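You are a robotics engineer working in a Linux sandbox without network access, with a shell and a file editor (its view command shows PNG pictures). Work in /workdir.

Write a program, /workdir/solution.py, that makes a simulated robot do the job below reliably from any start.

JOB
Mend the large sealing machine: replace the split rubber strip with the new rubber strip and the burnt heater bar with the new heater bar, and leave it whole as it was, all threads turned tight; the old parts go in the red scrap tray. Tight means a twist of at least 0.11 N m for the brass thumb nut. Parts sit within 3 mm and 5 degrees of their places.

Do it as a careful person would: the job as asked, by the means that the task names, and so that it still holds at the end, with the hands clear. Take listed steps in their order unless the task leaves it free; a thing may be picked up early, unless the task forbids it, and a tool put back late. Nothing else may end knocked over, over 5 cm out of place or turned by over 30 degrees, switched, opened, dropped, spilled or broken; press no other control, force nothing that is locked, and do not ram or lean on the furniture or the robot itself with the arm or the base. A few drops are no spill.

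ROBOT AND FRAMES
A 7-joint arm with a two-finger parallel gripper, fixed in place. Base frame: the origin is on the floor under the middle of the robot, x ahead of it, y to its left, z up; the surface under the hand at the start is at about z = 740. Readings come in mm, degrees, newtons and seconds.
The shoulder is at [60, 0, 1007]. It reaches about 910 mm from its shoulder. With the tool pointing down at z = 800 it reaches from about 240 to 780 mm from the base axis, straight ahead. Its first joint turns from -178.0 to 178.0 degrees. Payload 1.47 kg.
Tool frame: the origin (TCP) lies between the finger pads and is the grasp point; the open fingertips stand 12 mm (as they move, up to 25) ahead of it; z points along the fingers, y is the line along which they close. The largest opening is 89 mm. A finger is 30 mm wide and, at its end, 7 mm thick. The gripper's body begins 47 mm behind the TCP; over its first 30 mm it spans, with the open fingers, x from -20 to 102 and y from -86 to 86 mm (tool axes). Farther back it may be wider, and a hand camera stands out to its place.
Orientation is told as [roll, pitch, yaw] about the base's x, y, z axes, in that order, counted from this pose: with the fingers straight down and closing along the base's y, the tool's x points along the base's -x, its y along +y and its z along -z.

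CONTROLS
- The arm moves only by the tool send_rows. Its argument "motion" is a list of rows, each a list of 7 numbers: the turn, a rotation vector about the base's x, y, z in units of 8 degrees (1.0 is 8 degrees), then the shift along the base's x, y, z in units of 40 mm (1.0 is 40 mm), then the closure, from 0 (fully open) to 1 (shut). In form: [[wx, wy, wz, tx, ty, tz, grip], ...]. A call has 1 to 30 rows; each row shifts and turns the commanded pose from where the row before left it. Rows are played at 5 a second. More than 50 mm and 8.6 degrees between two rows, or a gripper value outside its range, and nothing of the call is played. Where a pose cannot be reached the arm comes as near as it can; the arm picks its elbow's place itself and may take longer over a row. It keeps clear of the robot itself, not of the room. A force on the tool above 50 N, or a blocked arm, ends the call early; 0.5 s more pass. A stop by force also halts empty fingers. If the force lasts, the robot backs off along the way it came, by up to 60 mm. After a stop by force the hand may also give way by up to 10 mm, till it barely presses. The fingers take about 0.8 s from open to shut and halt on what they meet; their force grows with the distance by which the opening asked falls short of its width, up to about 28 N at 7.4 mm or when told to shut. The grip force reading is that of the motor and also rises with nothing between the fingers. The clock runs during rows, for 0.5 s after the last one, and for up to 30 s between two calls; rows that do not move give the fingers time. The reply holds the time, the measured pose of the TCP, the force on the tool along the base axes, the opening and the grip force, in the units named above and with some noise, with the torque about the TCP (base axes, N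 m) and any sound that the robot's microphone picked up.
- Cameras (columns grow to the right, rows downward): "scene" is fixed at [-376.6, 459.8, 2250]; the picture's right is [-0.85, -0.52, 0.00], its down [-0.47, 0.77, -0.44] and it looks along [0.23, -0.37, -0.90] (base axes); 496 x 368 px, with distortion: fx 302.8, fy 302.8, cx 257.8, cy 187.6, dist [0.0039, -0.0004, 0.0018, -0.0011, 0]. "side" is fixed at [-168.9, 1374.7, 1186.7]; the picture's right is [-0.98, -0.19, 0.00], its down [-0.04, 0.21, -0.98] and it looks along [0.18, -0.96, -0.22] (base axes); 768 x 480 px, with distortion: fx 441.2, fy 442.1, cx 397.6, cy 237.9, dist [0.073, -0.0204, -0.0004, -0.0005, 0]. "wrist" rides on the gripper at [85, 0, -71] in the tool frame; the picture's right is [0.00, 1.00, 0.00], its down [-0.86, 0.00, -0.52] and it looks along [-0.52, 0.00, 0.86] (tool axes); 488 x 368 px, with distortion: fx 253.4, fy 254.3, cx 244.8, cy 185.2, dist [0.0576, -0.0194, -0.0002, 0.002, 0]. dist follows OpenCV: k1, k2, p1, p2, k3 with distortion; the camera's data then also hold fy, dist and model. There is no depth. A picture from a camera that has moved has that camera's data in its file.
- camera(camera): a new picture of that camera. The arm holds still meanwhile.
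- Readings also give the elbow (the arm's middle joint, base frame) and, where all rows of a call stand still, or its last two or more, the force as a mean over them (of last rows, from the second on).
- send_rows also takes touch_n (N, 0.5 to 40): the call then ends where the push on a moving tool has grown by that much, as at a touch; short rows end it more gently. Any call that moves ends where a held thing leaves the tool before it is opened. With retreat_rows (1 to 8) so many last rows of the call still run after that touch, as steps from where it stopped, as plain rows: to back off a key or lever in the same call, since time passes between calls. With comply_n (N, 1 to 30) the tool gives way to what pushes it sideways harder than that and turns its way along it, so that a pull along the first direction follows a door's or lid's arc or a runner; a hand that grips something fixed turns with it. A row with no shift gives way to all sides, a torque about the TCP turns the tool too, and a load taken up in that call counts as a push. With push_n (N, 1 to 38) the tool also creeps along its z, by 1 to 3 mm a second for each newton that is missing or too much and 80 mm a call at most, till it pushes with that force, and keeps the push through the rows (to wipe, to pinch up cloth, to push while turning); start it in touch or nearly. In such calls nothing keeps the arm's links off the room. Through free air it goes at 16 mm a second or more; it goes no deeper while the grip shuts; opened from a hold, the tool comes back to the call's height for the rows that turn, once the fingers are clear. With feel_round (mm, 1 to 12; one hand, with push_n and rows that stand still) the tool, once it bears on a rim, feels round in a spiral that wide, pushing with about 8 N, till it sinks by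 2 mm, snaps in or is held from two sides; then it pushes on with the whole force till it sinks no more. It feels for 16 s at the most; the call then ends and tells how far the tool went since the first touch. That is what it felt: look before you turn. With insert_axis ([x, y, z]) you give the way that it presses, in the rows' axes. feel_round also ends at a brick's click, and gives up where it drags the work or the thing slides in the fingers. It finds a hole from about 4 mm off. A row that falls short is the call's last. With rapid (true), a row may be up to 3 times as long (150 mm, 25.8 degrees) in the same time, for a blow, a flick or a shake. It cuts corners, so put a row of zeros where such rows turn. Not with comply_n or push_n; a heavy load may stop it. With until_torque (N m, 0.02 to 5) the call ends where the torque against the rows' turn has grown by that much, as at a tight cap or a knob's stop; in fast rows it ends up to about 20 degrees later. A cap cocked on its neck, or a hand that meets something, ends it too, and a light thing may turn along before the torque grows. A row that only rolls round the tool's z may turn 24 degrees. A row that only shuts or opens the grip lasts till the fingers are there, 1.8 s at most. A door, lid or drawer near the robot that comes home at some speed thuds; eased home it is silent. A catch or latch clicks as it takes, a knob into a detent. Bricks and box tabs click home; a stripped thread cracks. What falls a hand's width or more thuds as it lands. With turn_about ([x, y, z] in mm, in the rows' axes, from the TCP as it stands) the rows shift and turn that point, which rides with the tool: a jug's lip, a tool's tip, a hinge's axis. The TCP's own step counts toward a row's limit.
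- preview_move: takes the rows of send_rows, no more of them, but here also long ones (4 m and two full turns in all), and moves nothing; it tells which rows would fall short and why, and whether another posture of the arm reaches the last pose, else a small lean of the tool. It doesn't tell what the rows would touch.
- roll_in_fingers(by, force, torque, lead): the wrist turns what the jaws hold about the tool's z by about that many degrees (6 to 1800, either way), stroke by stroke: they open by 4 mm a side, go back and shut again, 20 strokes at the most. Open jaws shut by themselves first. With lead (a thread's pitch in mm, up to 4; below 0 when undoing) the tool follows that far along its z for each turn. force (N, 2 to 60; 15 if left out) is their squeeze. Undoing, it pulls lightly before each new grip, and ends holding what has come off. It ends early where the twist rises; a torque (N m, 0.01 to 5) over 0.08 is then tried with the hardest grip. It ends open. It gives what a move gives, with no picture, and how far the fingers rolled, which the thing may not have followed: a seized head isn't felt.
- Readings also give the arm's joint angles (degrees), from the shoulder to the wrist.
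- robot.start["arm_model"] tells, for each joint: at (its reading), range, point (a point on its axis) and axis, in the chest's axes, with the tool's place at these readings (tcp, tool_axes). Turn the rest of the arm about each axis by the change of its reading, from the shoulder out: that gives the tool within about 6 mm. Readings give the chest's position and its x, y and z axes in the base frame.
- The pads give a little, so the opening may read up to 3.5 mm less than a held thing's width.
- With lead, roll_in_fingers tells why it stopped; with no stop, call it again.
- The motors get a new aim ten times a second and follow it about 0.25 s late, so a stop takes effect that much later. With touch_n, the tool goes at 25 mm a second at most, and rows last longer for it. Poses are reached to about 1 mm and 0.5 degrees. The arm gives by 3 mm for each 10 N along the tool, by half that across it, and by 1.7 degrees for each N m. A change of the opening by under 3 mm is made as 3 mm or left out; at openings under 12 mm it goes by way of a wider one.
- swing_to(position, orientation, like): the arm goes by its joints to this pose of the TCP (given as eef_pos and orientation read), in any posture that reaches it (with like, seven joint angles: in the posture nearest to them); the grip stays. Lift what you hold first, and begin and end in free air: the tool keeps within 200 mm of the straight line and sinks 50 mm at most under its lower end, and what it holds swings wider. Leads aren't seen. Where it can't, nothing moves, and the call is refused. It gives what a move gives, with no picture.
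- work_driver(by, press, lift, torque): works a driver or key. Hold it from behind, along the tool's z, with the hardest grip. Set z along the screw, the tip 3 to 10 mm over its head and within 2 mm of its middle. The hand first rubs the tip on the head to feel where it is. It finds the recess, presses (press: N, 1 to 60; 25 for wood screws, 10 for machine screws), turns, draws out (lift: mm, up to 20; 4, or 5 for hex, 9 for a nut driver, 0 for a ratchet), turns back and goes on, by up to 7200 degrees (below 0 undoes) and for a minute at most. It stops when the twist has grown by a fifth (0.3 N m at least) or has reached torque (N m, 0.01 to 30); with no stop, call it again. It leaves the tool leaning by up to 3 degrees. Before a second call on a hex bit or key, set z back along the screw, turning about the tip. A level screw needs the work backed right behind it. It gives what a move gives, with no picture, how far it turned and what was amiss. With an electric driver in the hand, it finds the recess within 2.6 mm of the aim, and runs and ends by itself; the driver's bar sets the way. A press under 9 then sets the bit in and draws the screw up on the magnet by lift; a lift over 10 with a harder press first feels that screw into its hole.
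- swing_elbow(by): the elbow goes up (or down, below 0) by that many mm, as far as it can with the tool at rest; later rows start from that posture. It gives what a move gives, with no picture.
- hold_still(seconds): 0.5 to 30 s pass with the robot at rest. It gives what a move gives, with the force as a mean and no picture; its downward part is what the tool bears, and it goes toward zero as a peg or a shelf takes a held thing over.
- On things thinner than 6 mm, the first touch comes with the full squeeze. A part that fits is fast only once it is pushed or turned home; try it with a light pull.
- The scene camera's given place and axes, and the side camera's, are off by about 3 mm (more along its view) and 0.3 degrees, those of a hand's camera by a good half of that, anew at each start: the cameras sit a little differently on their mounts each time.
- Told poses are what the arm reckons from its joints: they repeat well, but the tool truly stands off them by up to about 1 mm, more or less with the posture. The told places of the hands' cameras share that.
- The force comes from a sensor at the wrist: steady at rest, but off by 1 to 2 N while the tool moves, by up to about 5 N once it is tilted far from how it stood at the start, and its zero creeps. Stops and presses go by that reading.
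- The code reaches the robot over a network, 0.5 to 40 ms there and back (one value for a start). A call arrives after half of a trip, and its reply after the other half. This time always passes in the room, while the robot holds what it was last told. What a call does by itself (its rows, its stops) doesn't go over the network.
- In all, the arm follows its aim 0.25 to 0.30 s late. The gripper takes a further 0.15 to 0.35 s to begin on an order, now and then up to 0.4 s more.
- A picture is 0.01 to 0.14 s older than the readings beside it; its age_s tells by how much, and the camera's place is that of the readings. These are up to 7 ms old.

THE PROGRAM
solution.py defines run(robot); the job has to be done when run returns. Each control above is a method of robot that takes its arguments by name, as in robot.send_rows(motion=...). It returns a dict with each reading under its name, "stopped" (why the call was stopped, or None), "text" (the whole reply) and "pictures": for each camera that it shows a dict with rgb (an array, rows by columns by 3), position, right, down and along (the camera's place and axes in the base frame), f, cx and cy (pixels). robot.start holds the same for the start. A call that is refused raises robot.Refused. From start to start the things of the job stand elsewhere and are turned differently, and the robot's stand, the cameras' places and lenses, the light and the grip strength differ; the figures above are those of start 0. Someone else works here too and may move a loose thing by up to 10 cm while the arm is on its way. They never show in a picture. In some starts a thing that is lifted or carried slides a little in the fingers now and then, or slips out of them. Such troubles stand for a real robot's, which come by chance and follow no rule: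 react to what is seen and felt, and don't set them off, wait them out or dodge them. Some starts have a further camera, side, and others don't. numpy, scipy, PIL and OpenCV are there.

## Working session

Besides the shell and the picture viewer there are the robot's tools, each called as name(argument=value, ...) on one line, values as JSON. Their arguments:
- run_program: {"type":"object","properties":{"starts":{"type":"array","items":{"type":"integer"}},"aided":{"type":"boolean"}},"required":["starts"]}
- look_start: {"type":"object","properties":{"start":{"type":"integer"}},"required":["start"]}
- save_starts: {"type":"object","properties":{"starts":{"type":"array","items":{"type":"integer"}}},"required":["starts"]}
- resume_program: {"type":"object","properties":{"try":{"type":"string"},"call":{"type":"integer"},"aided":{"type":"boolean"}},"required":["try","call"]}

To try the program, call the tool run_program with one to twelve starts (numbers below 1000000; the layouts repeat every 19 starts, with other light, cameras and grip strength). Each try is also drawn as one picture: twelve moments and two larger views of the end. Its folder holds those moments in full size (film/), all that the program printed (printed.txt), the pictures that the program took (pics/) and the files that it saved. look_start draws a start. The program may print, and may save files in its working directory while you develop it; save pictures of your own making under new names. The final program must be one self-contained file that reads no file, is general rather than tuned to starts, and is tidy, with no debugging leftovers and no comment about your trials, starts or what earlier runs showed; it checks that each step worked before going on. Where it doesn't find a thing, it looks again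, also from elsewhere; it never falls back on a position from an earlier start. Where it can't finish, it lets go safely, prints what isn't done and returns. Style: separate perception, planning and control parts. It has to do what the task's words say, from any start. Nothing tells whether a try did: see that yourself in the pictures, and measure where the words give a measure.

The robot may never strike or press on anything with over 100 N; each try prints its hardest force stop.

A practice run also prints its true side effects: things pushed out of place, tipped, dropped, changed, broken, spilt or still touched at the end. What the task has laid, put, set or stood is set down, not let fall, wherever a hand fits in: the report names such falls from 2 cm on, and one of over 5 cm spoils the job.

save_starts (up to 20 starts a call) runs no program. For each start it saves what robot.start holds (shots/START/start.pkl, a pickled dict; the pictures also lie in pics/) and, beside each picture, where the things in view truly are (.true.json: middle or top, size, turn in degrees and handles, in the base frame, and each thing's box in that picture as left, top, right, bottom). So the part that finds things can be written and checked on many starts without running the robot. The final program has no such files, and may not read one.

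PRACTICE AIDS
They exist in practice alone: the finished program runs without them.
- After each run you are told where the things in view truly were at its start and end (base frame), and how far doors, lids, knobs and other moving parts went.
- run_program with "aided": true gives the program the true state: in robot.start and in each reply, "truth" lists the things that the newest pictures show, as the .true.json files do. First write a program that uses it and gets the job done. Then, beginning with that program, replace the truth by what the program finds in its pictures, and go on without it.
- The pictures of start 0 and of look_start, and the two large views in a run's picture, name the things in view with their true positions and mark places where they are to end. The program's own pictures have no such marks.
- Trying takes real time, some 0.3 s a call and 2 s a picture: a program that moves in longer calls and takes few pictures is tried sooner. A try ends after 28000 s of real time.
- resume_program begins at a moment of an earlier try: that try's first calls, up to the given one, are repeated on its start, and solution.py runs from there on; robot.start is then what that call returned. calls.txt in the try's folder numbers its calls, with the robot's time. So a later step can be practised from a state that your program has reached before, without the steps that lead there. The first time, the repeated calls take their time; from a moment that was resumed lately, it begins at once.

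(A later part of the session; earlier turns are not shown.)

```bash
cd /workdir && cat src/c_perception.py
```

```text
# ---------------------------------------------------------------- perception

WOOD_CHROMA = (0.16, 0.33)
MOUNT_DOUBT = np.array([2.0, 2.0, 2.5, 0.2, 0.2, 0.2])
MAP_CELL = 2.0
STIRRED = 2.5

# How far a guessed pose may be off: along u, v and w, then about them.
RESTING = (5.0, 5.0, 0.3, 0.0, 0.1, 3.0)
FALLEN = (5.0, 5.0, 8.0, 0.0, 4.0, 3.0)
UNMOVED = (2.0, 2.0, 0.0, 0.0, 0.0, 0.2)
SHIMMED = (5.0, 5.0, 0.0, 0.3, 0.5, 3.0)
IN_FINGERS = (5.0, 0.2, 1.5, 0.0, 1.5, 0.2)


def ramp(x, low, high):
    return np.clip((x - low) / (high - low), 0.0, 1.0)


def sample(image, pixels):
    """Bilinear reading of an image at a two-dimensional array of pixel positions."""
    return cv2.remap(image, pixels.astype(np.float32), None, cv2.INTER_LINEAR, borderMode=cv2.BORDER_REPLICATE)


class View:
    """A wrist picture in tones relative to the table's wood, with its camera and the fingers masked.

    mount is the correction of the camera's told pose; all views share it.
    """

    def __init__(self, picture, tool, opening, mount):
        self.picture, self.tool, self.mount = picture, tool, mount
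        self.told = Pose(np.array(picture["position"], float),
                         np.column_stack([picture[k] for k in ("right", "down", "along")]))
        self.rgb = picture["rgb"].astype(np.float32)
        self.clear = np.zeros(self.rgb.shape[:2], np.uint8)
        self.clear[2:-2, 2:-2] = 1
        tip = tip_length(opening)
        for side in (1, -1):
            inner = opening / 2 - 0.5
            pad = block((-16, 16), (side * inner, side * (inner + 8.5)), (tip + 0.5, tip - 30))
            link = block((-19, 19), (side * (inner + 3), side * (inner + 24)), (tip - 42, tip - 60))
            self.hide(tool.place(np.vstack([pad, link])))
        self.hide(tool.place(block((-20, 20), (-90, 90), (tip - 62, tip - 70))))
        self.tones = self.measure_tones()

    @property
    def camera(self):
        return self.told.moved(*self.mount)

    def project(self, points, camera=None):
        """Pixel positions; points far off the optical axis land outside the picture."""
        p = (camera or self.camera).local(points)
        x, y = (np.clip(p[..., i] / np.maximum(p[..., 2], 1.0), -1.5, 1.5) for i in (0, 1))
        k1, k2, p1, p2, k3 = self.picture.get("dist", np.zeros(5))
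        r2 = x * x + y * y
        radial = 1 + r2 * (k1 + r2 * (k2 + r2 * k3))
        x, y = (x * radial + 2 * p1 * x * y + p2 * (r2 + 2 * x * x),
                y * radial + 2 * p2 * x * y + p1 * (r2 + 2 * y * y))
        f = self.picture["f"]
        return np.stack([x * f + self.picture["cx"], y * self.picture.get("fy", f) + self.picture["cy"]], -1)

    def hide(self, corners):
        """Masks a convex solid that stands in front of the scene."""
        pixels = self.project(corners).round().astype(np.int32)
        hull = cv2.convexHull(pixels)
        cv2.fillConvexPoly(self.clear, hull, 0)
        cv2.polylines(self.clear, [hull], True, 0, 7)

    def shows(self, pixels):
        rows, columns = self.clear.shape
        x, y = np.moveaxis(pixels.round().astype(int), -1, 0)
        return self.clear[np.clip(y, 0, rows - 1), np.clip(x, 0, columns - 1)] > 0

    def measure_tones(self):
        log = np.log(cv2.GaussianBlur(self.rgb, (0, 0), 0.6) + 4)
        light, red, yellow = log.mean(2), log[..., 0] - log[..., 1], log[..., 1] - log[..., 2]
        usable = (self.clear > 0) & (light > np.log(50))
        wood, level = np.array(WOOD_CHROMA), np.median(light[self.clear > 0])
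        for reach in (0.14, 0.1, 0.07, 0.05):
            alike = usable & (np.hypot(red - wood[0], yellow - wood[1]) < reach)
            if alike.mean() > 0.02:
                wood, level = np.array([np.median(red[alike]), np.median(yellow[alike])]), np.median(light[alike])
        light, red, yellow = (np.float32(t) for t in (light - level, red - wood[0], yellow - wood[1]))
        return {"light": light, "red": red, "yellow": yellow, "warm": red + yellow,
                "blue": light - (red + 2 * yellow) / 3}

    def colours(self):
        """How far each pixel belongs to each class of colour, from 0 to 1."""
        light, red, yellow = (self.tones[k] for k in ("light", "red", "yellow"))
        neutral = ramp(-red - yellow, 0.12, 0.28)
        scarlet = ramp(red, 0.25, 0.45) * ramp(-yellow, -0.1, 0.05)
        return {"dark": ramp(-light, 0.25, 0.6) * (1 - scarlet),
                "white": neutral * ramp(light, -0.2, 0.15),
                "grey": ramp(0.1 - red - yellow, 0.2, 0.35) * ramp(-light, -0.15, 0.05),
                "red": scarlet,
                "brass": ramp(yellow, 0.18, 0.45) * ramp(-red, -0.28, -0.18)}


def search(shape, views, z, centre, radius, allowed=None):
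    """Rough poses of a shape whose frame lies at height z, the likeliest first, from its colour patches."""
    names = sorted({patch[0].split()[-1] for patch in shape.patches})
    margin = int(max(max(map(abs, patch[1:])) for patch in shape.patches) / MAP_CELL) + 1
    inner = int(radius / MAP_CELL)
    half = inner + int(1.3 * margin) + 1
    steps = np.arange(-half, half + 1) * MAP_CELL
    x, y = np.meshgrid(steps + centre[0], steps + centre[1])
    ground = np.stack([x, y, np.full_like(x, z + shape.patch_height)], -1)
    sums, weights = np.zeros(x.shape + (len(names),), np.float32), np.zeros(x.shape, np.float32)
    for view in views:
        pixels = view.project(ground)
        rays = view.camera.origin - ground
        weight = np.float32(view.shows(pixels) * (rays[..., 2] / np.linalg.norm(rays, axis=-1)) ** 6)
        colours = view.colours()
        sums += np.stack([sample(colours[name], pixels) for name in names], -1) * weight[..., None]
        weights += weight
    layers = [np.where(weights > 1e-3, sums[..., i] / (weights + 1e-9), 0.3).astype(np.float32)
              for i in range(len(names))]

    window = np.arange(half - inner, half + inner + 1)
    du, dv = np.meshgrid(steps[window], steps[window])
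    found = []
    for yaw in np.arange(0.0, shape.symmetry, 3.0):
        spin = cv2.getRotationMatrix2D((half, half), yaw, 1.0)
        tables = {name: cv2.integral(cv2.warpAffine(layer, spin, layer.shape), sdepth=cv2.CV_32F)
                  for name, layer in zip(names, layers)}
        score = np.float32(np.hypot(du, dv) <= radius)
        for colour, *bounds in shape.patches:
            u0, u1, v0, v1 = (int(round(b / MAP_CELL)) + extra for b, extra in zip(bounds, (0, 1, 0, 1)))
            left, right, top, bottom = (slice(window[0] + k, window[-1] + k + 1) for k in (u0, u1, v0, v1))
            table = tables[colour.split()[-1]]
            share = (table[bottom, right] - table[top, right] - table[bottom, left] + table[top, left])
            share /= (u1 - u0) * (v1 - v0)
            score *= np.clip(1 - share if colour.startswith("not") else share, 0.02, 1.0)
        for _ in range(4):
            row, column = np.unravel_index(score.argmax(), score.shape)
            origin = at(centre, z) + du[row, column] * unit(yaw) + dv[row, column] * unit(yaw + 90)
            found.append((score[row, column], Pose.flat(origin, yaw)))
            score[max(row - 8, 0):row + 9, max(column - 20, 0):column + 21] = 0

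    best = []
    for score, pose in sorted(found, key=lambda item: -item[0]):
        if (score > 0.004 and len(best) < 4 and (allowed is None or allowed(pose))
                and all(span(pose.origin, other.origin) > 20 for _, other in best)):
            best.append((score, pose))
    return best


@dataclass
class Edges:
    """Points of an outline, in the thing's frame, and where one view shows them."""

    view: View
    points: np.ndarray
    normals: np.ndarray
    targets: np.ndarray
    found: np.ndarray
    across: np.ndarray

    def misses(self, pose, camera=None):
        return ((self.targets - self.view.project(pose.place(self.points), camera)) * self.normals).sum(1)


def silhouette(outline, pose, eye):
    """Points along an outline's silhouette, seen from above, and its anticlockwise direction there."""
    rays = pose.place(outline.corners) - eye
    flat = rays[:, :2] / np.maximum(-rays[:, 2:], 1.0)
    ring = outline.corners[cv2.convexHull(np.float32(flat * 1000), returnPoints=False)[:, 0]]
    points, directions = [], []
    for a, b in zip(ring, np.roll(ring, -1, 0)):
        length = np.linalg.norm(b - a)
        count = int(np.ceil(length / (1.0 if length < 40 else 3.0)))
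        points += [a + (b - a) * (i + 0.5) / count for i in range(count)]
        directions += [(b - a) / max(length, 1e-9)] * count
    points, directions = np.array(points), np.array(directions)
    keep = slice(None) if outline.where is None else outline.where(points)
    return points[keep], directions[keep]


def find_edges(view, outline, pose, reach):
    """Looks for the outline's edge within reach pixels of where the pose puts it."""
    points, directions = silhouette(outline, pose, view.camera.origin)
    pixels = view.project(pose.place(points))
    tangents = view.project(pose.place(points + 0.2 * directions)) - pixels
    tangents /= np.linalg.norm(tangents, axis=1, keepdims=True) + 1e-9
    normals = np.column_stack([-tangents[:, 1], tangents[:, 0]])
    seen = view.shows(pixels + 2 * normals) & view.shows(pixels - 2 * normals)
    if not seen.any():
        return None
    points, directions, pixels, tangents, normals = (a[seen] for a in (points, directions, pixels, tangents, normals))

    def profile(image, centres, offsets):
        spots = centres[:, None] + offsets[None, :, None] * normals[:, None]
        return sum(sample(image, spots + k * tangents[:, None]) for k in (-0.7, 0.0, 0.7)) / 3

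    offsets = np.arange(-reach - 1, reach + 1.1, 0.5)
    tone = outline.sign * profile(view.tones[outline.tone], pixels, offsets)
    fall, offsets = tone[:, :-4] - tone[:, 4:], offsets[2:-2]
    fall *= view.shows(pixels[:, None] + offsets[None, :, None] * normals[:, None])
    best = (fall * np.exp(-0.5 * (offsets / reach) ** 2)).argmax(1)
    found = (fall[np.arange(len(best)), best] > 0.08) & (best > 0) & (best < len(offsets) - 1)
    targets = pixels + offsets[best, None] * normals

    offsets = np.arange(-2.5, 2.6, 0.5)
    colour = profile(view.rgb, targets, offsets)
    step = colour[:, 8] - colour[:, 2]
    slope = np.maximum(((colour[:, 2:] - colour[:, :-2]) * step[:, None]).sum(2), 0.0)
    slope = np.maximum(slope - 0.5 * slope.max(1, keepdims=True), 0.0)
    targets += ((slope * offsets[1:-1]).sum(1) / (slope.sum(1) + 1e-9))[:, None] * normals
    return Edges(view, points, normals, targets, found, abs(directions[:, 0]) < 0.7)


@dataclass
class Fit:
    """A fitted pose, the shares of the edges along and across the thing that bear it out, and its misfit."""

    shape: Shape
    pose: Pose
    along: float = 0.0
    across: float = 0.0
    misfit: float = np.inf

    @property
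    def good(self):
        return self.along > 0.5 and self.across > 0.4


def fit(shape, views, guess, doubt, reach=10.0, calibrate=False):
    """Fits a shape's outlines to the views' edges, starting from a guess with the given doubts.

    With calibrate, the views' shared camera correction is fitted as well.
    """
    mount = views[0].mount
    doubt = np.concatenate([doubt, MOUNT_DOUBT if calibrate else np.zeros(6)])
    free = np.flatnonzero(doubt)
    state = np.concatenate([np.zeros(6), mount])

    def residuals(s):
        pose, cameras = guess.moved(*s[:6]), {view: view.told.moved(*s[6:]) for view in views}
        return np.concatenate([e.misses(pose, cameras[e.view]) for e in edges])

    for width in np.geomspace(reach, 2.0, 5):
        edges = [find_edges(view, outline, guess.moved(*state[:6]), width)
                 for view in views for outline in shape.outlines]
        edges = [e for e in edges if e]
        if not edges:
            return Fit(shape, guess)
        found = np.concatenate([e.found for e in edges])
        misses = residuals(state)
        slopes = np.column_stack([(misses - residuals(state + 0.01 * np.eye(12)[i])) / 0.01 for i in free])
        change = np.zeros(len(free))
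        for scale in np.geomspace(width, width / 5, 6):
            weights = found / (1 + ((misses - slopes @ change) / scale) ** 2) ** 2
            change = np.linalg.solve(slopes.T @ (slopes * weights[:, None]) + np.diag(doubt[free] ** -2.0),
                                     slopes.T @ (misses * weights) - state[free] / doubt[free] ** 2)
        state[free] += change
        mount[:] = state[6:]
        misses = misses - slopes @ change
    misses = np.where(found, np.minimum(abs(misses), 1.5), 1.5)
    across = np.concatenate([e.across for e in edges])
    agrees = misses < 1.0
    misfit = sum(weight * np.mean(misses[part] ** 2) for part, weight in ((~across, 1), (across, 2)) if part.any())
    return Fit(shape, guess.moved(*state[:6]), agrees[~across].sum() / max((~across).sum(), 10),
               agrees[across].mean() if across.sum() > 5 else 1.0, misfit)


def recognise(shapes, views, guess, doubt):
    """The best fit among the ways in which a thing may lie."""
    return min((fit(shape, views, guess, doubt) for shape in shapes), key=lambda result: result.misfit)


@dataclass(eq=False)
class Thing:
    """What is known of a thing: the ways it may lie (upright first), its pose and the views that show it there."""

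    name: str
    shapes: tuple
    shape: Shape = None
    pose: Pose = None
    doubt: tuple = RESTING
    views: list = field(default_factory=list)

    def expect(self, pose, shape=None, doubt=RESTING):
        self.pose, self.shape, self.doubt, self.views = pose, shape or self.shapes[0], doubt, []

    def spot(self, views, levels, centre, radius, allowed):
        """Searches the views for the thing on any of the levels; tells whether it was found."""
        rough = [item for level in levels for item in search(self.shapes[0], views, level, centre, radius, allowed)]
        for score, pose in sorted(rough, key=lambda item: -item[0]):
            doubt = RESTING if pose.origin[2] == TABLE else FALLEN
            result = recognise(self.shapes, views, pose, doubt)
            if result.good and (score > 0.25 or min(result.along, result.across) > 0.65):
                self.expect(result.pose, result.shape, doubt)
                return True
        return False

    def follow(self, view):
        """Takes in a new view and tells how far the thing is from where it was thought to be."""
        result = recognise(self.shapes, [view], self.pose, self.doubt)
        if not result.good:
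            return np.inf
        shift = result.pose.gap(self.pose, self.shape.size[0])
        self.views = self.views[-5:] + [view] if shift < STIRRED else [view]
        result = recognise(self.shapes, self.views, result.pose.at_height(self.pose.origin[2]), self.doubt)
        self.pose, self.shape = result.pose, result.shape
        return shift


def calibrate(views, guess):
    """The machine's pose and the camera's correction, from views at several turns of the wrist."""
    pose = fit(WHOLE_MACHINE, views, guess, SHIMMED, calibrate=True).pose
    resting = pose.at_height(TABLE + abs(pose.axes[2, 0]) * MACHINE_LENGTH / 2)
    return fit(WHOLE_MACHINE, views, resting, SHIMMED, reach=4.0, calibrate=True)
```

```bash
cd /workdir && cat src/d_planning.py src/e_control.py
```

```text
# ---------------------------------------------------------------- planning

WRIST_BACK, WRIST_ASIDE, LONGEST_STRETCH = 247.0, 76.0, 641.0
WRIST_RANGE = 160.0
CARRY_LEVEL = TABLE + 52.0
TIP_ROLL = 61.5


def hand(position, yaw, lean=STILL):
    return Pose(np.array(position, float), turn(lean) @ turn(UP * yaw) @ DOWNWARD)


def lean_of(tool):
    axis = np.cross(-UP, tool.axes[:, 2])
    sine = np.linalg.norm(axis)
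    return axis * np.degrees(np.arctan2(sine, -tool.axes[2, 2])) / max(sine, 1e-9)


def yaw_of(tool):
    """The tool's yaw, counted so that the wrist never passes its stop between two such values."""
    facing = azimuth(tool.origin)
    return facing - (facing - heading(-turn(-lean_of(tool)) @ tool.axes[:, 0])) % 360


def mid_yaw(point):
    """The yaw at which the wrist is in the middle of its range."""
    return azimuth(point) - 180


def wrist_turn(tool):
    return abs(yaw_of(tool) - mid_yaw(tool.origin))


def stretch(tool):
    """The distance from the shoulder to the wrist."""
    flange = tool.point(0, 0, -WRIST_BACK) - SHOULDER
    aside = flange - tool.axes[:, 2] * (flange @ tool.axes[:, 2])
    return np.linalg.norm(flange - WRIST_ASIDE * aside / np.linalg.norm(aside))


def feasible(tool):
    return stretch(tool) <= LONGEST_STRETCH and wrist_turn(tool) <= WRIST_RANGE


def viewpoint(position, yaw):
    """An upright hand as near to that position and yaw as the arm allows."""
    middle = mid_yaw(position)
    tool = hand(position, middle + np.clip(wrap(yaw - middle), -WRIST_RANGE, WRIST_RANGE))
    while stretch(tool) > LONGEST_STRETCH:
        tool = Pose(tool.origin - 2 * unit(middle + 180), tool.axes)
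    return tool


def square_yaws(pose, point):
    """The four yaws square to a thing, the easiest for the wrist first."""
    middle = mid_yaw(point)
    return sorted((middle + wrap(pose.yaw + k - middle) for k in range(0, 360, 90)), key=lambda yaw: abs(yaw - middle))


def survey_poses(radius, azimuths):
    return [hand(at(SHOULDER + radius * unit(a), TABLE + 340), a - 90) for a in azimuths]


def overview(centre, height):
    """A hand that shows the surroundings of a point, from the robot's side of it."""
    return viewpoint(centre - 40 * unit(azimuth(centre)) + 50 * unit(azimuth(centre) - 90) + UP * height,
                     azimuth(centre) - 90)


def end_views(thing):
    """Hands that show the profile of a long thing's ends."""
    reach = thing.shape.size[0] / 2 - 15
    return [viewpoint(thing.pose.point(end * reach, 0, 66), thing.pose.yaw + 90 - 90 * end) for end in (1, -1)]


def hand_on(pose, side, offset, rise):
    """The hand across a long thing, its camera towards the given end and its TCP that far over the underside."""
    return Pose(pose.point(side * offset, 0, rise), pose.axes @ np.diag([side, -side, -1.0]))


def grip_on(thing, offset, depth, sides=(1, -1)):
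    """The easiest grip with the fingertips that far below the thing's top, leaning only where reach demands it."""
    middle = thing.pose.moved(w=thing.shape.size[2] - depth)
    for lean in sorted(range(-20, 21), key=abs):
        grips = [hand_on(middle.moved(roll=lean), side, offset, FINGERTIP) for side in sides]
        grips = [grip for grip in grips if feasible(grip) and feasible(grip.raised(55))]
        if grips:
            return min(grips, key=wrist_turn)
    return None


def squared(thing, tool):
    """A thing's pose in the tool frame once the pads have closed on it."""
    half = thing.shape.size[2] / 2
    middle = thing.pose.moved(w=half).within(tool)
    side = np.sign(middle.axes[0, 0])
    return Pose(middle.origin * (1, 0, 1) + UP * half, np.diag([side, -side, -1.0]))


def hand_for(target, held):
    """The hand that brings a thing, held in that pose, to its target."""
    return ORIGIN.within(held).carried(target)


def easier_way(target, held, tool):
    """The target or its half turn, whichever the wrist reaches with less turning."""
    def effort(way):
        goal = hand_for(way, held)
        return not feasible(goal), abs(yaw_of(goal) - yaw_of(tool))
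    return min((target, target.moved(yaw=180)), key=effort)


def route(start, goal, height, turning_spot):
    """Waypoints up to a safe height, across and down; a large turn is made over the given spot."""
    if span(start.origin, goal.origin) < 6 and abs(yaw_of(goal) - yaw_of(start)) < 4:
        return [goal]
    up, over = (pose.at_height(max(pose.origin[2], height)) for pose in (start, goal))
    if abs(yaw_of(goal) - yaw_of(start)) < 30:
        return [up, over, goal]
    spot, middle = at(turning_spot, max(height, min(up.origin[2], over.origin[2]))), mid_yaw(turning_spot)
    turns = [hand(spot, np.clip(yaw_of(pose), middle - WRIST_RANGE, middle + WRIST_RANGE)) for pose in (start, goal)]
    return [up, *turns, over, goal]


def over_tray(tray, point, margin=0.0):
    u, v, _ = tray.local(point)
    return abs(u) < TRAY_SIZE[0] / 2 + margin and abs(v) < TRAY_SIZE[1] / 2 + margin


def over_machine(machine, point, margin=0.0, far_edge=MACHINE_V[1]):
    u, v, _ = machine.local(point)
    return abs(u) < MACHINE_LENGTH / 2 + margin and MACHINE_V[0] - margin < v < far_edge + margin


def tray_frame(tray, machine):
    """The tray's frame with u away from the robot, and the sign of v on the side away from the machine."""
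    frame = tray if tray.axes[:, 0] @ (tray.origin - SHOULDER) > 0 else tray.moved(yaw=180)
    return frame, -np.sign(frame.local(machine.point(0, HINGE_V))[1])


def scrap_place(tray, machine, aside):
    frame, away = tray_frame(tray, machine)
    return frame.moved(v=away * aside, w=TRAY_FLOOR)


def tipping_place(tray, machine):
    """A place across the tray's rims, with u away from the machine, and the way back from it to the robot."""
    frame, away = tray_frame(tray, machine)
    return frame.moved(70, 10 * away, TRAY_SIZE[2], yaw=90 * away), -frame.axes[:, 0]


def tipping_hand(place, back, held, height):
    """The hand rolled down towards the robot, with the middle of the held thing just over the place."""
    upright = hand_on(place, 1, 0, 0)
    axes = turn(np.cross(UP, back) * TIP_ROLL) @ upright.axes
    return Pose(place.point(0, 0, 20) - axes @ (held.origin - UP * height / 2), axes)


def dither(step, count):
    """Offsets to try in turn: none, then round a widening spiral."""
    return [step * np.sqrt(max(k - 1, 0) / 1.5) * unit(137.5 * k) for k in range(count)]


# ---------------------------------------------------------------- control

ROW_SHIFT, ROW_TURN, ROW_ROLL, MOST_ROWS = 40.0, 8.0, 23.9, 30
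REST = (STILL, STILL)


class Trouble(Exception):
    """Something went wrong that another attempt may mend."""


class Arm:
    """Moves, grips and looks, and keeps track of what the fingers hold."""

    def __init__(self, robot):
        self.robot, self.state = robot, robot.start
        self.opening = FULL_OPENING
        self.mount = np.zeros(6)
        self.sounds = ""
        self.load, self.held = None, None

    @property
    def tool(self):
        axes = Rotation.from_euler("xyz", self.state["orientation"], degrees=True).as_matrix() @ DOWNWARD
        return Pose(np.array(self.state["eef_pos"], float), axes)

    @property
    def z(self):
        return self.state["eef_pos"][2]

    def play(self, steps, **stops):
        """Plays (turn, shift) steps and tells whether one of the given stops ended them."""
        closure = float(np.clip(1 - self.opening / FULL_OPENING, 0, 1))
        rows = [[*map(float, spin / ROW_TURN), *map(float, shift / ROW_SHIFT), closure] for spin, shift in steps]
        for first in range(0, len(rows), MOST_ROWS):
            self.state = self.robot.send_rows(motion=rows[first:first + MOST_ROWS], **stops)
            self.sounds += str(self.state.get("heard", ""))
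            if self.load and self.state["width"] < 5:
                lost = self.forget_load()
                raise Trouble(f"the {lost.name} slipped from the fingers")
            if self.state["stopped"]:
                if not {"touch_n", "until_torque"} & set(stops):
                    raise Trouble(f"the arm was stopped: {self.state['stopped']}")
                return True
        return False

    def follow(self, waypoints, step=ROW_SHIFT, **stops):
        steps, start = [], self.tool
        for goal in waypoints:
            shift, yaw, lean = goal.origin - start.origin, yaw_of(start), lean_of(start)
            more_yaw, more_lean = yaw_of(goal) - yaw, lean_of(goal) - lean
            count = max(np.linalg.norm(shift) / step, (abs(more_yaw) + np.linalg.norm(more_lean)) / ROW_TURN)
            count = max(int(np.ceil(count)), 1)
            axes = [hand(STILL, yaw + more_yaw * t, lean + more_lean * t).axes for t in np.linspace(0, 1, count + 1)]
            steps += [(Rotation.from_matrix(b @ a.T).as_rotvec(degrees=True), shift / count)
                      for a, b in zip(axes, axes[1:])] + [REST]
            start = goal
        return self.play(steps, **stops)

    def move(self, goal, step=ROW_SHIFT):
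        """Goes straight to a pose, once more if what the arm had given way leaves it short."""
        for _ in range(2):
            self.follow([goal], step)
            if np.linalg.norm(self.tool.origin - goal.origin) < 1.5:
                break

    def settle(self, goal, marks, tolerance):
        """Comes down to a pose until the marks (in the tool frame) are within the tolerance of it, level-wise."""
        for attempt in range(8):
            self.follow([goal.raised(3), goal] if attempt else [goal], step=20)
            misses = (self.tool.place(marks) - goal.place(marks))[:, :2]
            if np.linalg.norm(misses, axis=1).max() < tolerance * (1 + attempt / 8):
                break

    def feel(self, rise, force, step=1.0):
        """Moves slowly up or down and tells whether it met a force on the way."""
        count = max(int(np.ceil(abs(rise) / step)), 1)
        return self.play([(STILL, UP * rise / count)] * count + [REST], touch_n=force)

    def lower(self, z, force=2.0, step=1.5):
        return self.feel(z - self.z, force, step)

    def press(self, force, until=None):
        """Presses on from a touch up to a force or a sound, eases off and tells whether the sound came."""
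        self.sounds, start, depth = "", self.z, 0.0
        while depth < 30 and self.state["wrist_force"][2] < force and not (until and until in self.sounds):
            self.play([(STILL, -2 * UP), REST])
            depth += 2
        self.play([(STILL, UP * max(depth - (start - self.z) - 1, 0)), REST])
        return bool(until) and until in self.sounds

    def spin(self, angle, rise=0.0, rest=1, **stops):
        """Turns about the vertical, anticlockwise from above."""
        count = max(int(np.ceil(abs(angle) / ROW_ROLL)), 1)
        return self.play([(UP * angle / count, UP * rise / count)] * count + [REST] * rest, **stops)

    def twist(self):
        """The torque with which a held thing resists being turned clockwise, as a mean of a few readings."""
        readings = [self.state["ft_torque"][2]]
        for _ in range(2):
            self.play([REST])
            readings.append(self.state["ft_torque"][2])
        return np.mean(readings)

    def forget_load(self):
        """Takes the load to be where the fingers last had it."""
        load, self.load = self.load, None
        if load:
            load.expect(self.held.carried(self.tool), load.shape)
        return load

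    def open(self, opening):
        self.forget_load()
        self.opening = opening
        self.play([REST] * 2)

    def close(self, thing):
        """Grips a thing, which must be as wide as expected."""
        self.opening = 0.0
        self.play([REST] * 2)
        if abs(self.state["width"] - thing.shape.size[1]) > 1.7:
            self.open(thing.shape.size[1] + 12)
            raise Trouble(f"the fingers did not close on the {thing.name} as they should")

    def take(self, thing, held):
        self.load, self.held = thing, held

    def swing(self, goal):
        """Goes to a pose with the elbow up and the wrist wound as the planning expects."""
        yaw, facing = yaw_of(goal), azimuth(goal.origin)
        self.state = self.robot.swing_to(position=goal.origin.tolist(), orientation=[0.0, 0.0, float(wrap(yaw))],
                                         like=[float(facing), 0, 0, 100, 0, 80, float(facing - yaw - 180)])

    def look(self):
        self.play([REST] * 2)
        picture = self.robot.camera(camera="wrist")["pictures"]["wrist"]
        return View(picture, self.tool, self.state["width"], self.mount)
```

```bash
cd /workdir && cat src/f_job.py
```

```text
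# ---------------------------------------------------------------- the job

SURVEYS = (survey_poses(470, (75, 50, 25, 0, -20)), survey_poses(560, (-70, -45, -15, 12, 38, 62, 90, 115)))
BENCH_CENTRE, BENCH_RADIUS = np.array([430.0, 180.0, TABLE]), 600.0
HOVER = 44.0
ENDS = (1, -1)
GROOVE = Pose.flat((0, GROOVE_V, GROOVE_FLOOR), 0)
RECESS = Pose.flat((0, 0, RECESS_FLOOR), 0)
PARKING_U, PARKING_V = 124.0, 42.0
NUT_RISE, NUT_OPENING, STROKE = 38.3, 29.0, 280.0
TIGHT, SURELY_TIGHT = 0.13, 0.16


class Bench:
    """Keeps track of the things on the bench and takes the hand safely among them."""

    def __init__(self, arm):
        self.arm = arm
        self.machine, self.tray = Thing("machine", (MACHINE,)), Thing("scrap tray", (TRAY,))
        self.new_strip = Thing("new strip", tuple(NEW_STRIP.rolled(foot) for foot in (0, 1, -1, 2)))
        self.old_strip = Thing("split strip", (OLD_STRIP, OLD_STRIP.rolled(1)))
        self.new_bar, self.old_bar = Thing("new heater bar", (NEW_BAR,)), Thing("burnt heater bar", (OLD_BAR,))
        self.nuts = {end: Thing("thumb nut", (NUT,)) for end in ENDS}

    def travel(self, goal):
        arm = self.arm
        if arm.load:
            height, step = CARRY_LEVEL + arm.held.origin[2], 25.0
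        else:
            height, step = CARRY_LEVEL + FINGERTIP, ROW_SHIFT
        arm.follow(route(arm.tool, goal, height, self.turning_spot(goal.origin, arm.tool.origin)), step)

    def turning_spot(self, *points):
        """The first of the points that has room round it for the hand and its load."""
        machine, tray = self.machine.pose, self.tray.pose
        if machine is None:
            return points[0]
        roomy = [p for p in points if over_machine(machine, p, far_edge=HINGE_V) or (tray and over_tray(tray, p))]
        return roomy[0] if roomy else machine.point(0, HINGE_V / 2)

    def look_from(self, tool):
        self.travel(tool)
        return self.arm.look()

    def look_past_load(self):
        view, arm = self.arm.look(), self.arm
        if arm.load:
            view.hide(arm.held.carried(view.tool).place(arm.load.shape.box(margin=3)))
        return view

    def discover(self):
        """Finds the machine, calibrates the camera on it, and finds the tray and the spares."""
        arm, views = self.arm, []
        arm.move(arm.tool.at_height(max(arm.z, SURVEYS[0][0].origin[2])))
        arm.swing(SURVEYS[0][0])
        for poses in SURVEYS:
            views += [self.look_from(pose) for pose in poses]
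            if self.machine.pose is None:
                self.find_machine(views)
            if self.machine.pose is not None:
                missing = [thing for thing in (self.tray, self.new_strip, self.new_bar)
                           if thing.pose is None and not self.spot(thing, views, BENCH_CENTRE, BENCH_RADIUS, (TABLE,))]
                if not missing:
                    return
        raise Trouble(f"the {(missing[0] if self.machine.pose else self.machine).name} was not found")

    def find_machine(self, views):
        for score, guess in search(MACHINE, views, TABLE, BENCH_CENTRE, BENCH_RADIUS)[:2]:
            if score < 0.04:
                break
            close = [self.look_from(viewpoint(guess.point(0, 60, 240), guess.yaw))]
            guess = fit(WHOLE_MACHINE, close, guess, RESTING).pose
            for end in ENDS:
                spot = guess.point(end * STUD_U, 0, 110)
                yaws = sorted(square_yaws(guess, spot)[:3])
                close += [self.look_from(hand(spot, yaw)) for yaw in yaws[::-end]]
            result = calibrate(close, guess)
            if result.good:
                self.machine.expect(result.pose)
                return
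            self.arm.mount[:] = 0

    def spot(self, thing, views, centre, radius, levels):
        others = [other for other in (self.new_strip, self.old_strip, self.new_bar, self.old_bar, *self.nuts.values())
                  if other is not thing and other is not self.arm.load and other.pose]

        def allowed(pose):
            on_machine = over_machine(self.machine.pose, pose.origin)
            on_tray = thing is not self.tray and self.tray.pose and over_tray(self.tray.pose, pose.origin)
            fits_level = not on_machine if pose.origin[2] == TABLE else on_machine or on_tray
            return fits_level and all(span(pose.origin, other.pose.origin) > 10 for other in others)

        return thing.spot(views, levels, centre, radius, allowed)

    def find(self, thing):
        """Looks for a thing round where it last was, then all over the bench."""
        centre = at(thing.pose.origin, TABLE)
        levels = (TABLE,) if thing is self.tray else (TABLE, TABLE + DECK)
        self.travel(overview(centre, 220))
        for _ in range(3):
            if self.spot(thing, [self.arm.look()], centre, 200, levels):
                return
            self.arm.play([REST] * 8)
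        for poses in SURVEYS:
            if self.spot(thing, [self.look_from(pose) for pose in poses], BENCH_CENTRE, BENCH_RADIUS, levels):
                return
        raise Trouble(f"the {thing.name} was not found")

    def stays(self, thing):
        """Looks whether a thing is where it was thought to be, and finds it if it is not."""
        shift = thing.follow(self.look_past_load())
        if shift == np.inf:
            self.find(thing)
        return shift < STIRRED

    def confirm(self, thing, viewpoints):
        """Looks at a thing from the poses that viewpoints gives for it until it is seen at rest from all."""
        for _ in range(6):
            for tool in viewpoints():
                self.travel(tool)
                if not self.stays(thing):
                    break
            else:
                return
        raise Trouble(f"the {thing.name} was not seen at rest")

    def machine_here(self, view):
        """The machine's pose as this view shows it, which takes in the arm's own errors here."""
        result = fit(MACHINE, [view], self.machine.pose, UNMOVED, reach=5.0)
        if result.good and result.pose.gap(self.machine.pose, MACHINE_LENGTH) < STIRRED:
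            return result.pose
        self.refind_machine()
        raise Trouble("the machine was not where it had been")

    def refind_machine(self):
        old = self.machine.pose
        self.travel(overview(old.point(0, HINGE_V), 260))
        view = self.look_past_load()
        for _, guess in search(MACHINE, [view], old.origin[2], old.origin, 150)[:1]:
            views = [view]
            for end in ENDS:
                spot = guess.point(end * STUD_U, 0, 110)
                self.travel(hand(spot, square_yaws(guess, spot)[0]))
                views.append(self.look_past_load())
            result = fit(MACHINE, views, guess, SHIMMED)
            if result.good:
                self.machine.expect(result.pose)


class Job:
    """The steps of the repair."""

    def __init__(self, robot):
        self.arm = Arm(robot)
        self.bench = Bench(self.arm)

    def steps(self):
        bench = self.bench
        return [("find the machine, the spares and the tray", bench.discover),
                ("take out the split strip", self.pry_out_strip),
                ("scrap the split strip", lambda: self.scrap(bench.old_strip, -30)),
                ("fit the new strip", self.fit_strip),
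                ("undo the first nut", lambda: self.undo_nut(1)),
                ("undo the second nut", lambda: self.undo_nut(-1)),
                ("take out the burnt bar", self.lift_out_bar),
                ("scrap the burnt bar", lambda: self.scrap(bench.old_bar, 20)),
                ("fit the new bar", self.fit_bar),
                ("put back the first nut", lambda: self.start_nut(1)),
                ("tighten the first nut", lambda: self.tighten_nut(1)),
                ("put back the second nut", lambda: self.start_nut(-1)),
                ("tighten the second nut", lambda: self.tighten_nut(-1))]

    def persist(self, step, tries=5):
        for left in reversed(range(tries)):
            try:
                return step()
            except Trouble as trouble:
                print(f"{trouble}")
                if not left:
                    raise

    def withdraw(self):
        """Sets down whatever is held and takes the hand clear."""
        arm = self.arm
        if arm.load:
            arm.lower(TABLE + FINGERTIP, step=3.0)
            arm.open(arm.state["width"] + 10)
        self.bench.travel(viewpoint(at(SHOULDER + 420 * unit(azimuth(arm.tool.origin)), TABLE + 260), yaw_of(arm.tool)))

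    # handling

    def reach_down(self, grip):
        arm = self.arm
        arm.move(grip.raised(12))
        if arm.lower(grip.origin[2]):
            arm.move(arm.tool.raised(0.8))
        if arm.z > grip.origin[2] + 4:
            raise Trouble("something is in the fingers' way")

    def pick(self, thing, offset, depth, sides=(1, -1)):
        """Takes up a long thing that lies loose."""
        arm = self.arm

        def grip():
            pose = grip_on(thing, offset, depth, sides)
            if pose is None:
                raise Trouble(f"the {thing.name} is out of reach")
            return pose

        arm.open(26)
        self.bench.confirm(thing, lambda: [grip().raised(HOVER)] * 2)
        self.reach_down(grip())
        arm.close(thing)
        arm.take(thing, squared(thing, arm.tool))
        arm.move(arm.tool.raised(12), step=6)

    def set_down(self, place, opening):
        """Lowers the load until it rests, which has to be on the place's level, and lets go."""
        arm = self.arm
        goal = hand_for(place, arm.held)
        self.bench.travel(goal.raised(22))
        arm.lower(goal.origin[2] - 4)
        if arm.z > goal.origin[2] + 8:
            name = arm.load.name
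            arm.move(goal.raised(22))
            raise Trouble(f"the {name} came down on something")
        arm.open(opening)
        arm.move(arm.tool.raised(20))

    def reach_into_machine(self, seat, thing, opening):
        """Puts the open fingers round the middle of a part in its seat, their tips just over the deck."""
        arm, bench = self.arm, self.bench
        arm.open(opening)
        thing.expect(seat.carried(bench.machine.pose))
        side = min(ENDS, key=lambda side: wrist_turn(hand_on(thing.pose, side, 0, 0)))
        view = bench.look_from(hand_on(thing.pose, side, 60, 85))
        thing.expect(seat.carried(bench.machine_here(view)))
        grip = hand_on(thing.pose, side, 0, DECK - seat.origin[2] + FINGERTIP)
        bench.travel(grip.raised(14))
        self.touch_deck(grip)
        return grip

    def touch_deck(self, grip):
        arm = self.arm
        arm.settle(grip.raised(5), np.zeros((1, 3)), 0.8)
        if not arm.lower(grip.origin[2] - 3) or arm.z > grip.origin[2] + 3:
            raise Trouble("the fingers did not come down on the deck")

    def line_up(self, seat, clearance, offset):
        """Brings the load just over its seat by what one view shows of both, and tells the hand's pose at home."""
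        arm, bench = self.arm, self.bench
        if np.dot(arm.held.carried(arm.tool).axes[:, 0], bench.machine.pose.axes[:, 0]) < 0:
            seat = seat.moved(yaw=180)
        view = arm.look()
        result = fit(arm.load.shape, [view], arm.held.carried(view.tool), IN_FINGERS)
        if result.good:
            arm.held = result.pose.within(view.tool)
        view.hide(arm.held.carried(view.tool).place(arm.load.shape.box(margin=3)))
        target = seat.carried(bench.machine_here(view)).moved(*offset)
        level = replace(arm.held, axes=np.round(arm.held.axes))
        near_end = (-np.sign(level.origin[0]) * np.sign(level.axes[0, 0]) * arm.load.shape.size[0] / 2)
        home = hand_for(target, level)
        marks = level.place(np.array([[STUD_U, 0, 0], [-STUD_U, 0, 0]]))
        arm.settle(home.raised(clearance), marks, 0.35)
        return home

    def carry_over(self, seat, clearance):
        arm, bench = self.arm, self.bench
        target = easier_way(seat.carried(bench.machine.pose), arm.held, arm.tool)
        bench.travel(hand_for(target, arm.held).raised(clearance))

    def push_home(self, seat, thing, force):
        """Presses both ends of a part with the shut fingertips and checks that they lie as low as they should."""
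        arm, bench = self.arm, self.bench
        top = seat.carried(bench.machine.pose).moved(w=thing.shape.size[2])
        side = min(ENDS, key=lambda side: abs(yaw_of(hand_on(top, side, 0, 0)) - yaw_of(arm.tool)))
        arm.move(arm.tool.at_height(top.origin[2] + FINGERTIP + 12))
        arm.open(0)
        errors = []
        for u in (80, -80):
            touch = hand_on(top, side, u, tip_length(0))
            bench.travel(touch.raised(7))
            arm.lower(touch.origin[2] - 3)
            arm.press(force)
            errors.append(arm.z - touch.origin[2])
            arm.move(touch.raised(10))
        return max(map(abs, errors)) < 1.8

    # the strip

    def pry_out_strip(self):
        """Levers the strip out of its groove over a corner of the fingertips."""
        arm, strip = self.arm, self.bench.old_strip
        grip = self.reach_into_machine(GROOVE, strip, 24)
        arm.close(strip)
        arm.sounds = ""
        fulcrum = grip.axes @ (-15.0, 0.0, FINGERTIP)
        for _ in range(8):
            arm.play([(grip.axes[:, 1] * 2, STILL)], turn_about=fulcrum.tolist())
            if "pop" in arm.sounds:
                break
        arm.open(24)
        self.touch_deck(grip)
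        arm.move(arm.tool.raised(1))
        arm.close(strip)
        if arm.feel(12, 3.0, step=2.0):
            raise Trouble("the split strip is still fast in its groove")
        arm.take(strip, squared(strip, arm.tool.raised(-12)))

    def scrap(self, thing, aside):
        arm, bench, tray = self.arm, self.bench, self.bench.tray
        if arm.load is not thing:
            bench.find(thing)
            if over_tray(tray.pose, thing.pose.origin) and thing.pose.origin[2] < TABLE + 10:
                return
            self.pick(thing, 0, 8)

        def place():
            return easier_way(scrap_place(tray.pose, bench.machine.pose, aside), arm.held, arm.tool)

        bench.confirm(tray, lambda: [hand_for(place(), arm.held).at_height(CARRY_LEVEL + arm.held.origin[2])])
        self.set_down(place(), thing.shape.size[1] + 10)

    def tip_over(self, strip):
        """Gives the strip a quarter turn towards upright, across the tray's rims where the lower finger has room."""
        arm, bench, tray = self.arm, self.bench, self.bench.tray
        arm.open(26)
        bench.confirm(tray, lambda: [overview(tray.pose.origin, 150)])
        place, back = tipping_place(tray.pose, bench.machine.pose)
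        foot = strip.shape.foot
        sides = ENDS if foot == 2 else (foot * np.sign(back @ place.axes[:, 1]),)
        if grip_on(strip, 0, 8.3, sides) is None:
            self.pick(strip, 0, 8.3)
            self.set_down(easier_way(place, arm.held, arm.tool), 26)
            return
        self.pick(strip, 0, strip.shape.size[2] - 2.7, sides)
        bench.travel(hand_on(place, 1, 0, 55))
        arm.move(tipping_hand(place, back, arm.held, strip.shape.size[2]), step=15)
        arm.lower(arm.z - 18, force=1.5, step=1.0)
        arm.open(strip.shape.size[1] + 5)
        arm.move(Pose(arm.tool.origin + 18 * back, arm.tool.axes), step=2)
        arm.move(arm.tool.raised(50))
        arm.move(hand_on(place, 1, 0, 70))
        strip.expect(Pose(place.origin + 3 * back, place.axes))

    def fit_strip(self):
        arm, bench, strip = self.arm, self.bench, self.bench.new_strip
        if arm.load is not strip:
            for _ in range(5):
                arm.open(40)
                bench.confirm(strip, lambda: sorted(end_views(strip), key=lambda tool: abs(yaw_of(tool) - yaw_of(arm.tool))))
                if strip.shape.foot == 0:
                    break
                self.tip_over(strip)
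            else:
                raise Trouble("the new strip does not stand upright")
            self.pick(strip, 23, 7)
        self.carry_over(GROOVE, 8)
        for offset in dither(0.7, 8):
            home = self.line_up(GROOVE, 7, offset)
            arm.lower(home.origin[2] - 1, step=1.0)
            if arm.z < home.origin[2] + 3 and arm.press(32, until="snap"):
                break
            arm.move(home.raised(8), step=4)
        else:
            raise Trouble("the new strip did not go into its groove")
        arm.open(24)
        if not self.push_home(GROOVE, strip, 10):
            raise Trouble("the new strip does not lie home")

    # the bar

    def lift_out_bar(self):
        arm, bar = self.arm, self.bench.old_bar
        self.reach_into_machine(RECESS, bar, 26)
        arm.move(arm.tool.raised(2))
        arm.close(bar)
        arm.take(bar, squared(bar, arm.tool))
        if arm.feel(22, 10.0, step=2.0):
            arm.lower(arm.z - 22)
            raise Trouble("the burnt bar jammed on its studs")

    def fit_bar(self):
        arm, bar = self.arm, self.bench.new_bar
        if arm.load is not bar:
            self.pick(bar, 52, 7)
        clearance = STUD_TOP - RECESS_FLOOR + 3
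        self.carry_over(RECESS, clearance + 2)
        for offset in dither(0.5, 12):
            home = self.line_up(RECESS, clearance, offset)
            arm.lower(home.origin[2] + 8, force=1.2, step=0.7)
            if arm.z < home.origin[2] + 10:
                break
            arm.move(home.raised(clearance + 2), step=4)
        else:
            raise Trouble("the new bar did not go over its studs")
        arm.lower(home.origin[2] - 2, force=6.0, step=1.0)
        arm.open(26)
        if not self.push_home(RECESS, bar, 12):
            raise Trouble("the new bar does not lie home")

    # the nuts

    def look_at_stud(self, end):
        """The stud's foot on the deck's level, as seen from over it."""
        bench = self.bench
        spot = bench.machine.pose.point(end * STUD_U, 0, 90)
        bench.travel(hand(spot, square_yaws(bench.machine.pose, spot)[0]))
        return bench.machine_here(bench.look_past_load()).moved(end * STUD_U, 0, DECK)

    def grip_nut(self, nut, yaw):
        """Takes a fresh grip on a nut that is on its stud."""
        arm, grip = self.arm, hand(nut.pose.point(0, 0, NUT_RISE), yaw)
        if span(arm.tool.origin, grip.origin) > 3 or arm.z > grip.origin[2] + 6:
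            arm.open(NUT_OPENING)
            self.bench.travel(grip.raised(12))
            self.reach_down(grip)
        else:
            arm.open(NUT_OPENING)
            arm.spin(yaw - yaw_of(arm.tool))
        if np.linalg.norm(arm.tool.origin - grip.origin) > 0.6:
            arm.move(grip)
        arm.close(nut)

    def undo_nut(self, end):
        arm, bench, nut = self.arm, self.bench, self.bench.nuts[end]
        if arm.load is not nut:
            arm.open(NUT_OPENING)
            stud = self.look_at_stud(end)
            for _ in range(16):
                nut.expect(stud)
                self.grip_nut(nut, mid_yaw(stud.origin) - STROKE / 2)
                arm.spin(STROKE, rise=NUT_PITCH * STROKE / 360)
                if not arm.feel(5, 3.0):
                    break
            else:
                raise Trouble("the nut does not come off")
            arm.take(nut, Pose(UP * (NUT_RISE - 4.4), DOWNWARD))
            if arm.feel(10, 5.0, step=2.0):
                raise Trouble("the nut caught on its stud")
        machine = bench.machine.pose
        spot = machine.point(end * PARKING_U, PARKING_V, DECK)
        yaw = min(square_yaws(machine, spot)[:3], key=lambda yaw: abs(yaw - yaw_of(arm.tool)))
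        self.set_down(arm.held.carried(hand(spot + UP * arm.held.origin[2], yaw)), 27)
        nut.expect(Pose.flat(at(nut.pose.origin, spot[2]), machine.yaw))

    def pick_nut(self, nut):
        """Takes up a loose nut; two grips at right angles tell just where it is in the fingers."""
        arm, bench, rise = self.arm, self.bench, NUT_RISE - 2
        first, second = square_yaws(bench.machine.pose, nut.pose.origin)[1::-1]
        arm.open(27)
        bench.confirm(nut, lambda: [hand(nut.pose.point(0, 0, rise + 30), first)] * 2)
        self.reach_down(hand(nut.pose.point(0, 0, rise), first))
        arm.close(nut)
        tool = arm.tool
        centre = nut.pose.origin - tool.axes[:, 1] * tool.local(nut.pose.origin)[1]
        arm.open(27)
        grip = hand(centre + UP * rise, second)
        arm.follow([tool.raised(4), grip.raised(4), grip])
        arm.close(nut)
        arm.take(nut, Pose(arm.tool.local(centre) * (1, 0, 1), DOWNWARD))
        arm.move(arm.tool.raised(12), step=6)

    def start_nut(self, end):
        """Feels the nut onto its stud and turns it until the thread holds it."""
        arm, nut = self.arm, self.bench.nuts[end]
        if arm.load is not nut:
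            self.pick_nut(nut)
        stud = self.look_at_stud(end)
        yaw = mid_yaw(stud.origin) + STROKE / 2
        top = stud.origin + UP * (STUD_TOP - DECK)
        for offset in dither(0.5, 8):
            goal = hand(top + offset - hand(STILL, yaw).place(arm.held.origin), yaw)
            self.bench.travel(goal.raised(5))
            arm.settle(goal.raised(2), arm.held.origin[None], 0.3)
            arm.lower(goal.origin[2] - 10, force=1.5, step=0.6)
            if arm.z < goal.origin[2] - 4:
                break
            arm.move(goal.raised(4))
        else:
            raise Trouble("the nut did not go over its stud")
        for _ in range(3):
            arm.play([(STILL, -1.2 * UP), REST])
            arm.spin(-STROKE, rise=-NUT_PITCH * STROKE / 360)
            if arm.feel(4, 2.5, step=0.7):
                arm.open(NUT_OPENING)
                nut.expect(stud)
                return
            arm.spin(STROKE)
            arm.lower(goal.origin[2] - 10, force=1.5, step=0.6)
        raise Trouble("the nut did not take on its thread")

    def tighten_nut(self, end):
        """Runs the nut down and turns it on in small steps while measuring the twist."""
        arm, nut = self.arm, self.bench.nuts[end]
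        stud = nut.pose
        first = mid_yaw(stud.origin) + STROKE / 2
        for _ in range(16):
            nut.expect(stud)
            self.grip_nut(nut, first)
            if not arm.spin(-STROKE, rise=-NUT_PITCH * STROKE / 360, until_torque=0.05):
                continue
            twists = []
            while yaw_of(arm.tool) > first - STROKE - 10:
                arm.spin(-8)
                twists.append(arm.twist())
                if twists[-1] > SURELY_TIGHT or (len(twists) > 7 and min(twists[-8:]) > TIGHT):
                    arm.open(NUT_OPENING)
                    arm.move(arm.tool.raised(15))
                    return
        raise Trouble("the nut does not get tight")


def run(robot):
    job = Job(robot)
    steps = job.steps()
    try:
        while steps:
            job.persist(steps[0][1])
            steps.pop(0)
    except (Trouble, robot.Refused) as reason:
        print(f"Gave up, as {reason}. Not done: {'; '.join(name for name, _ in steps)}.")
    job.withdraw()
```

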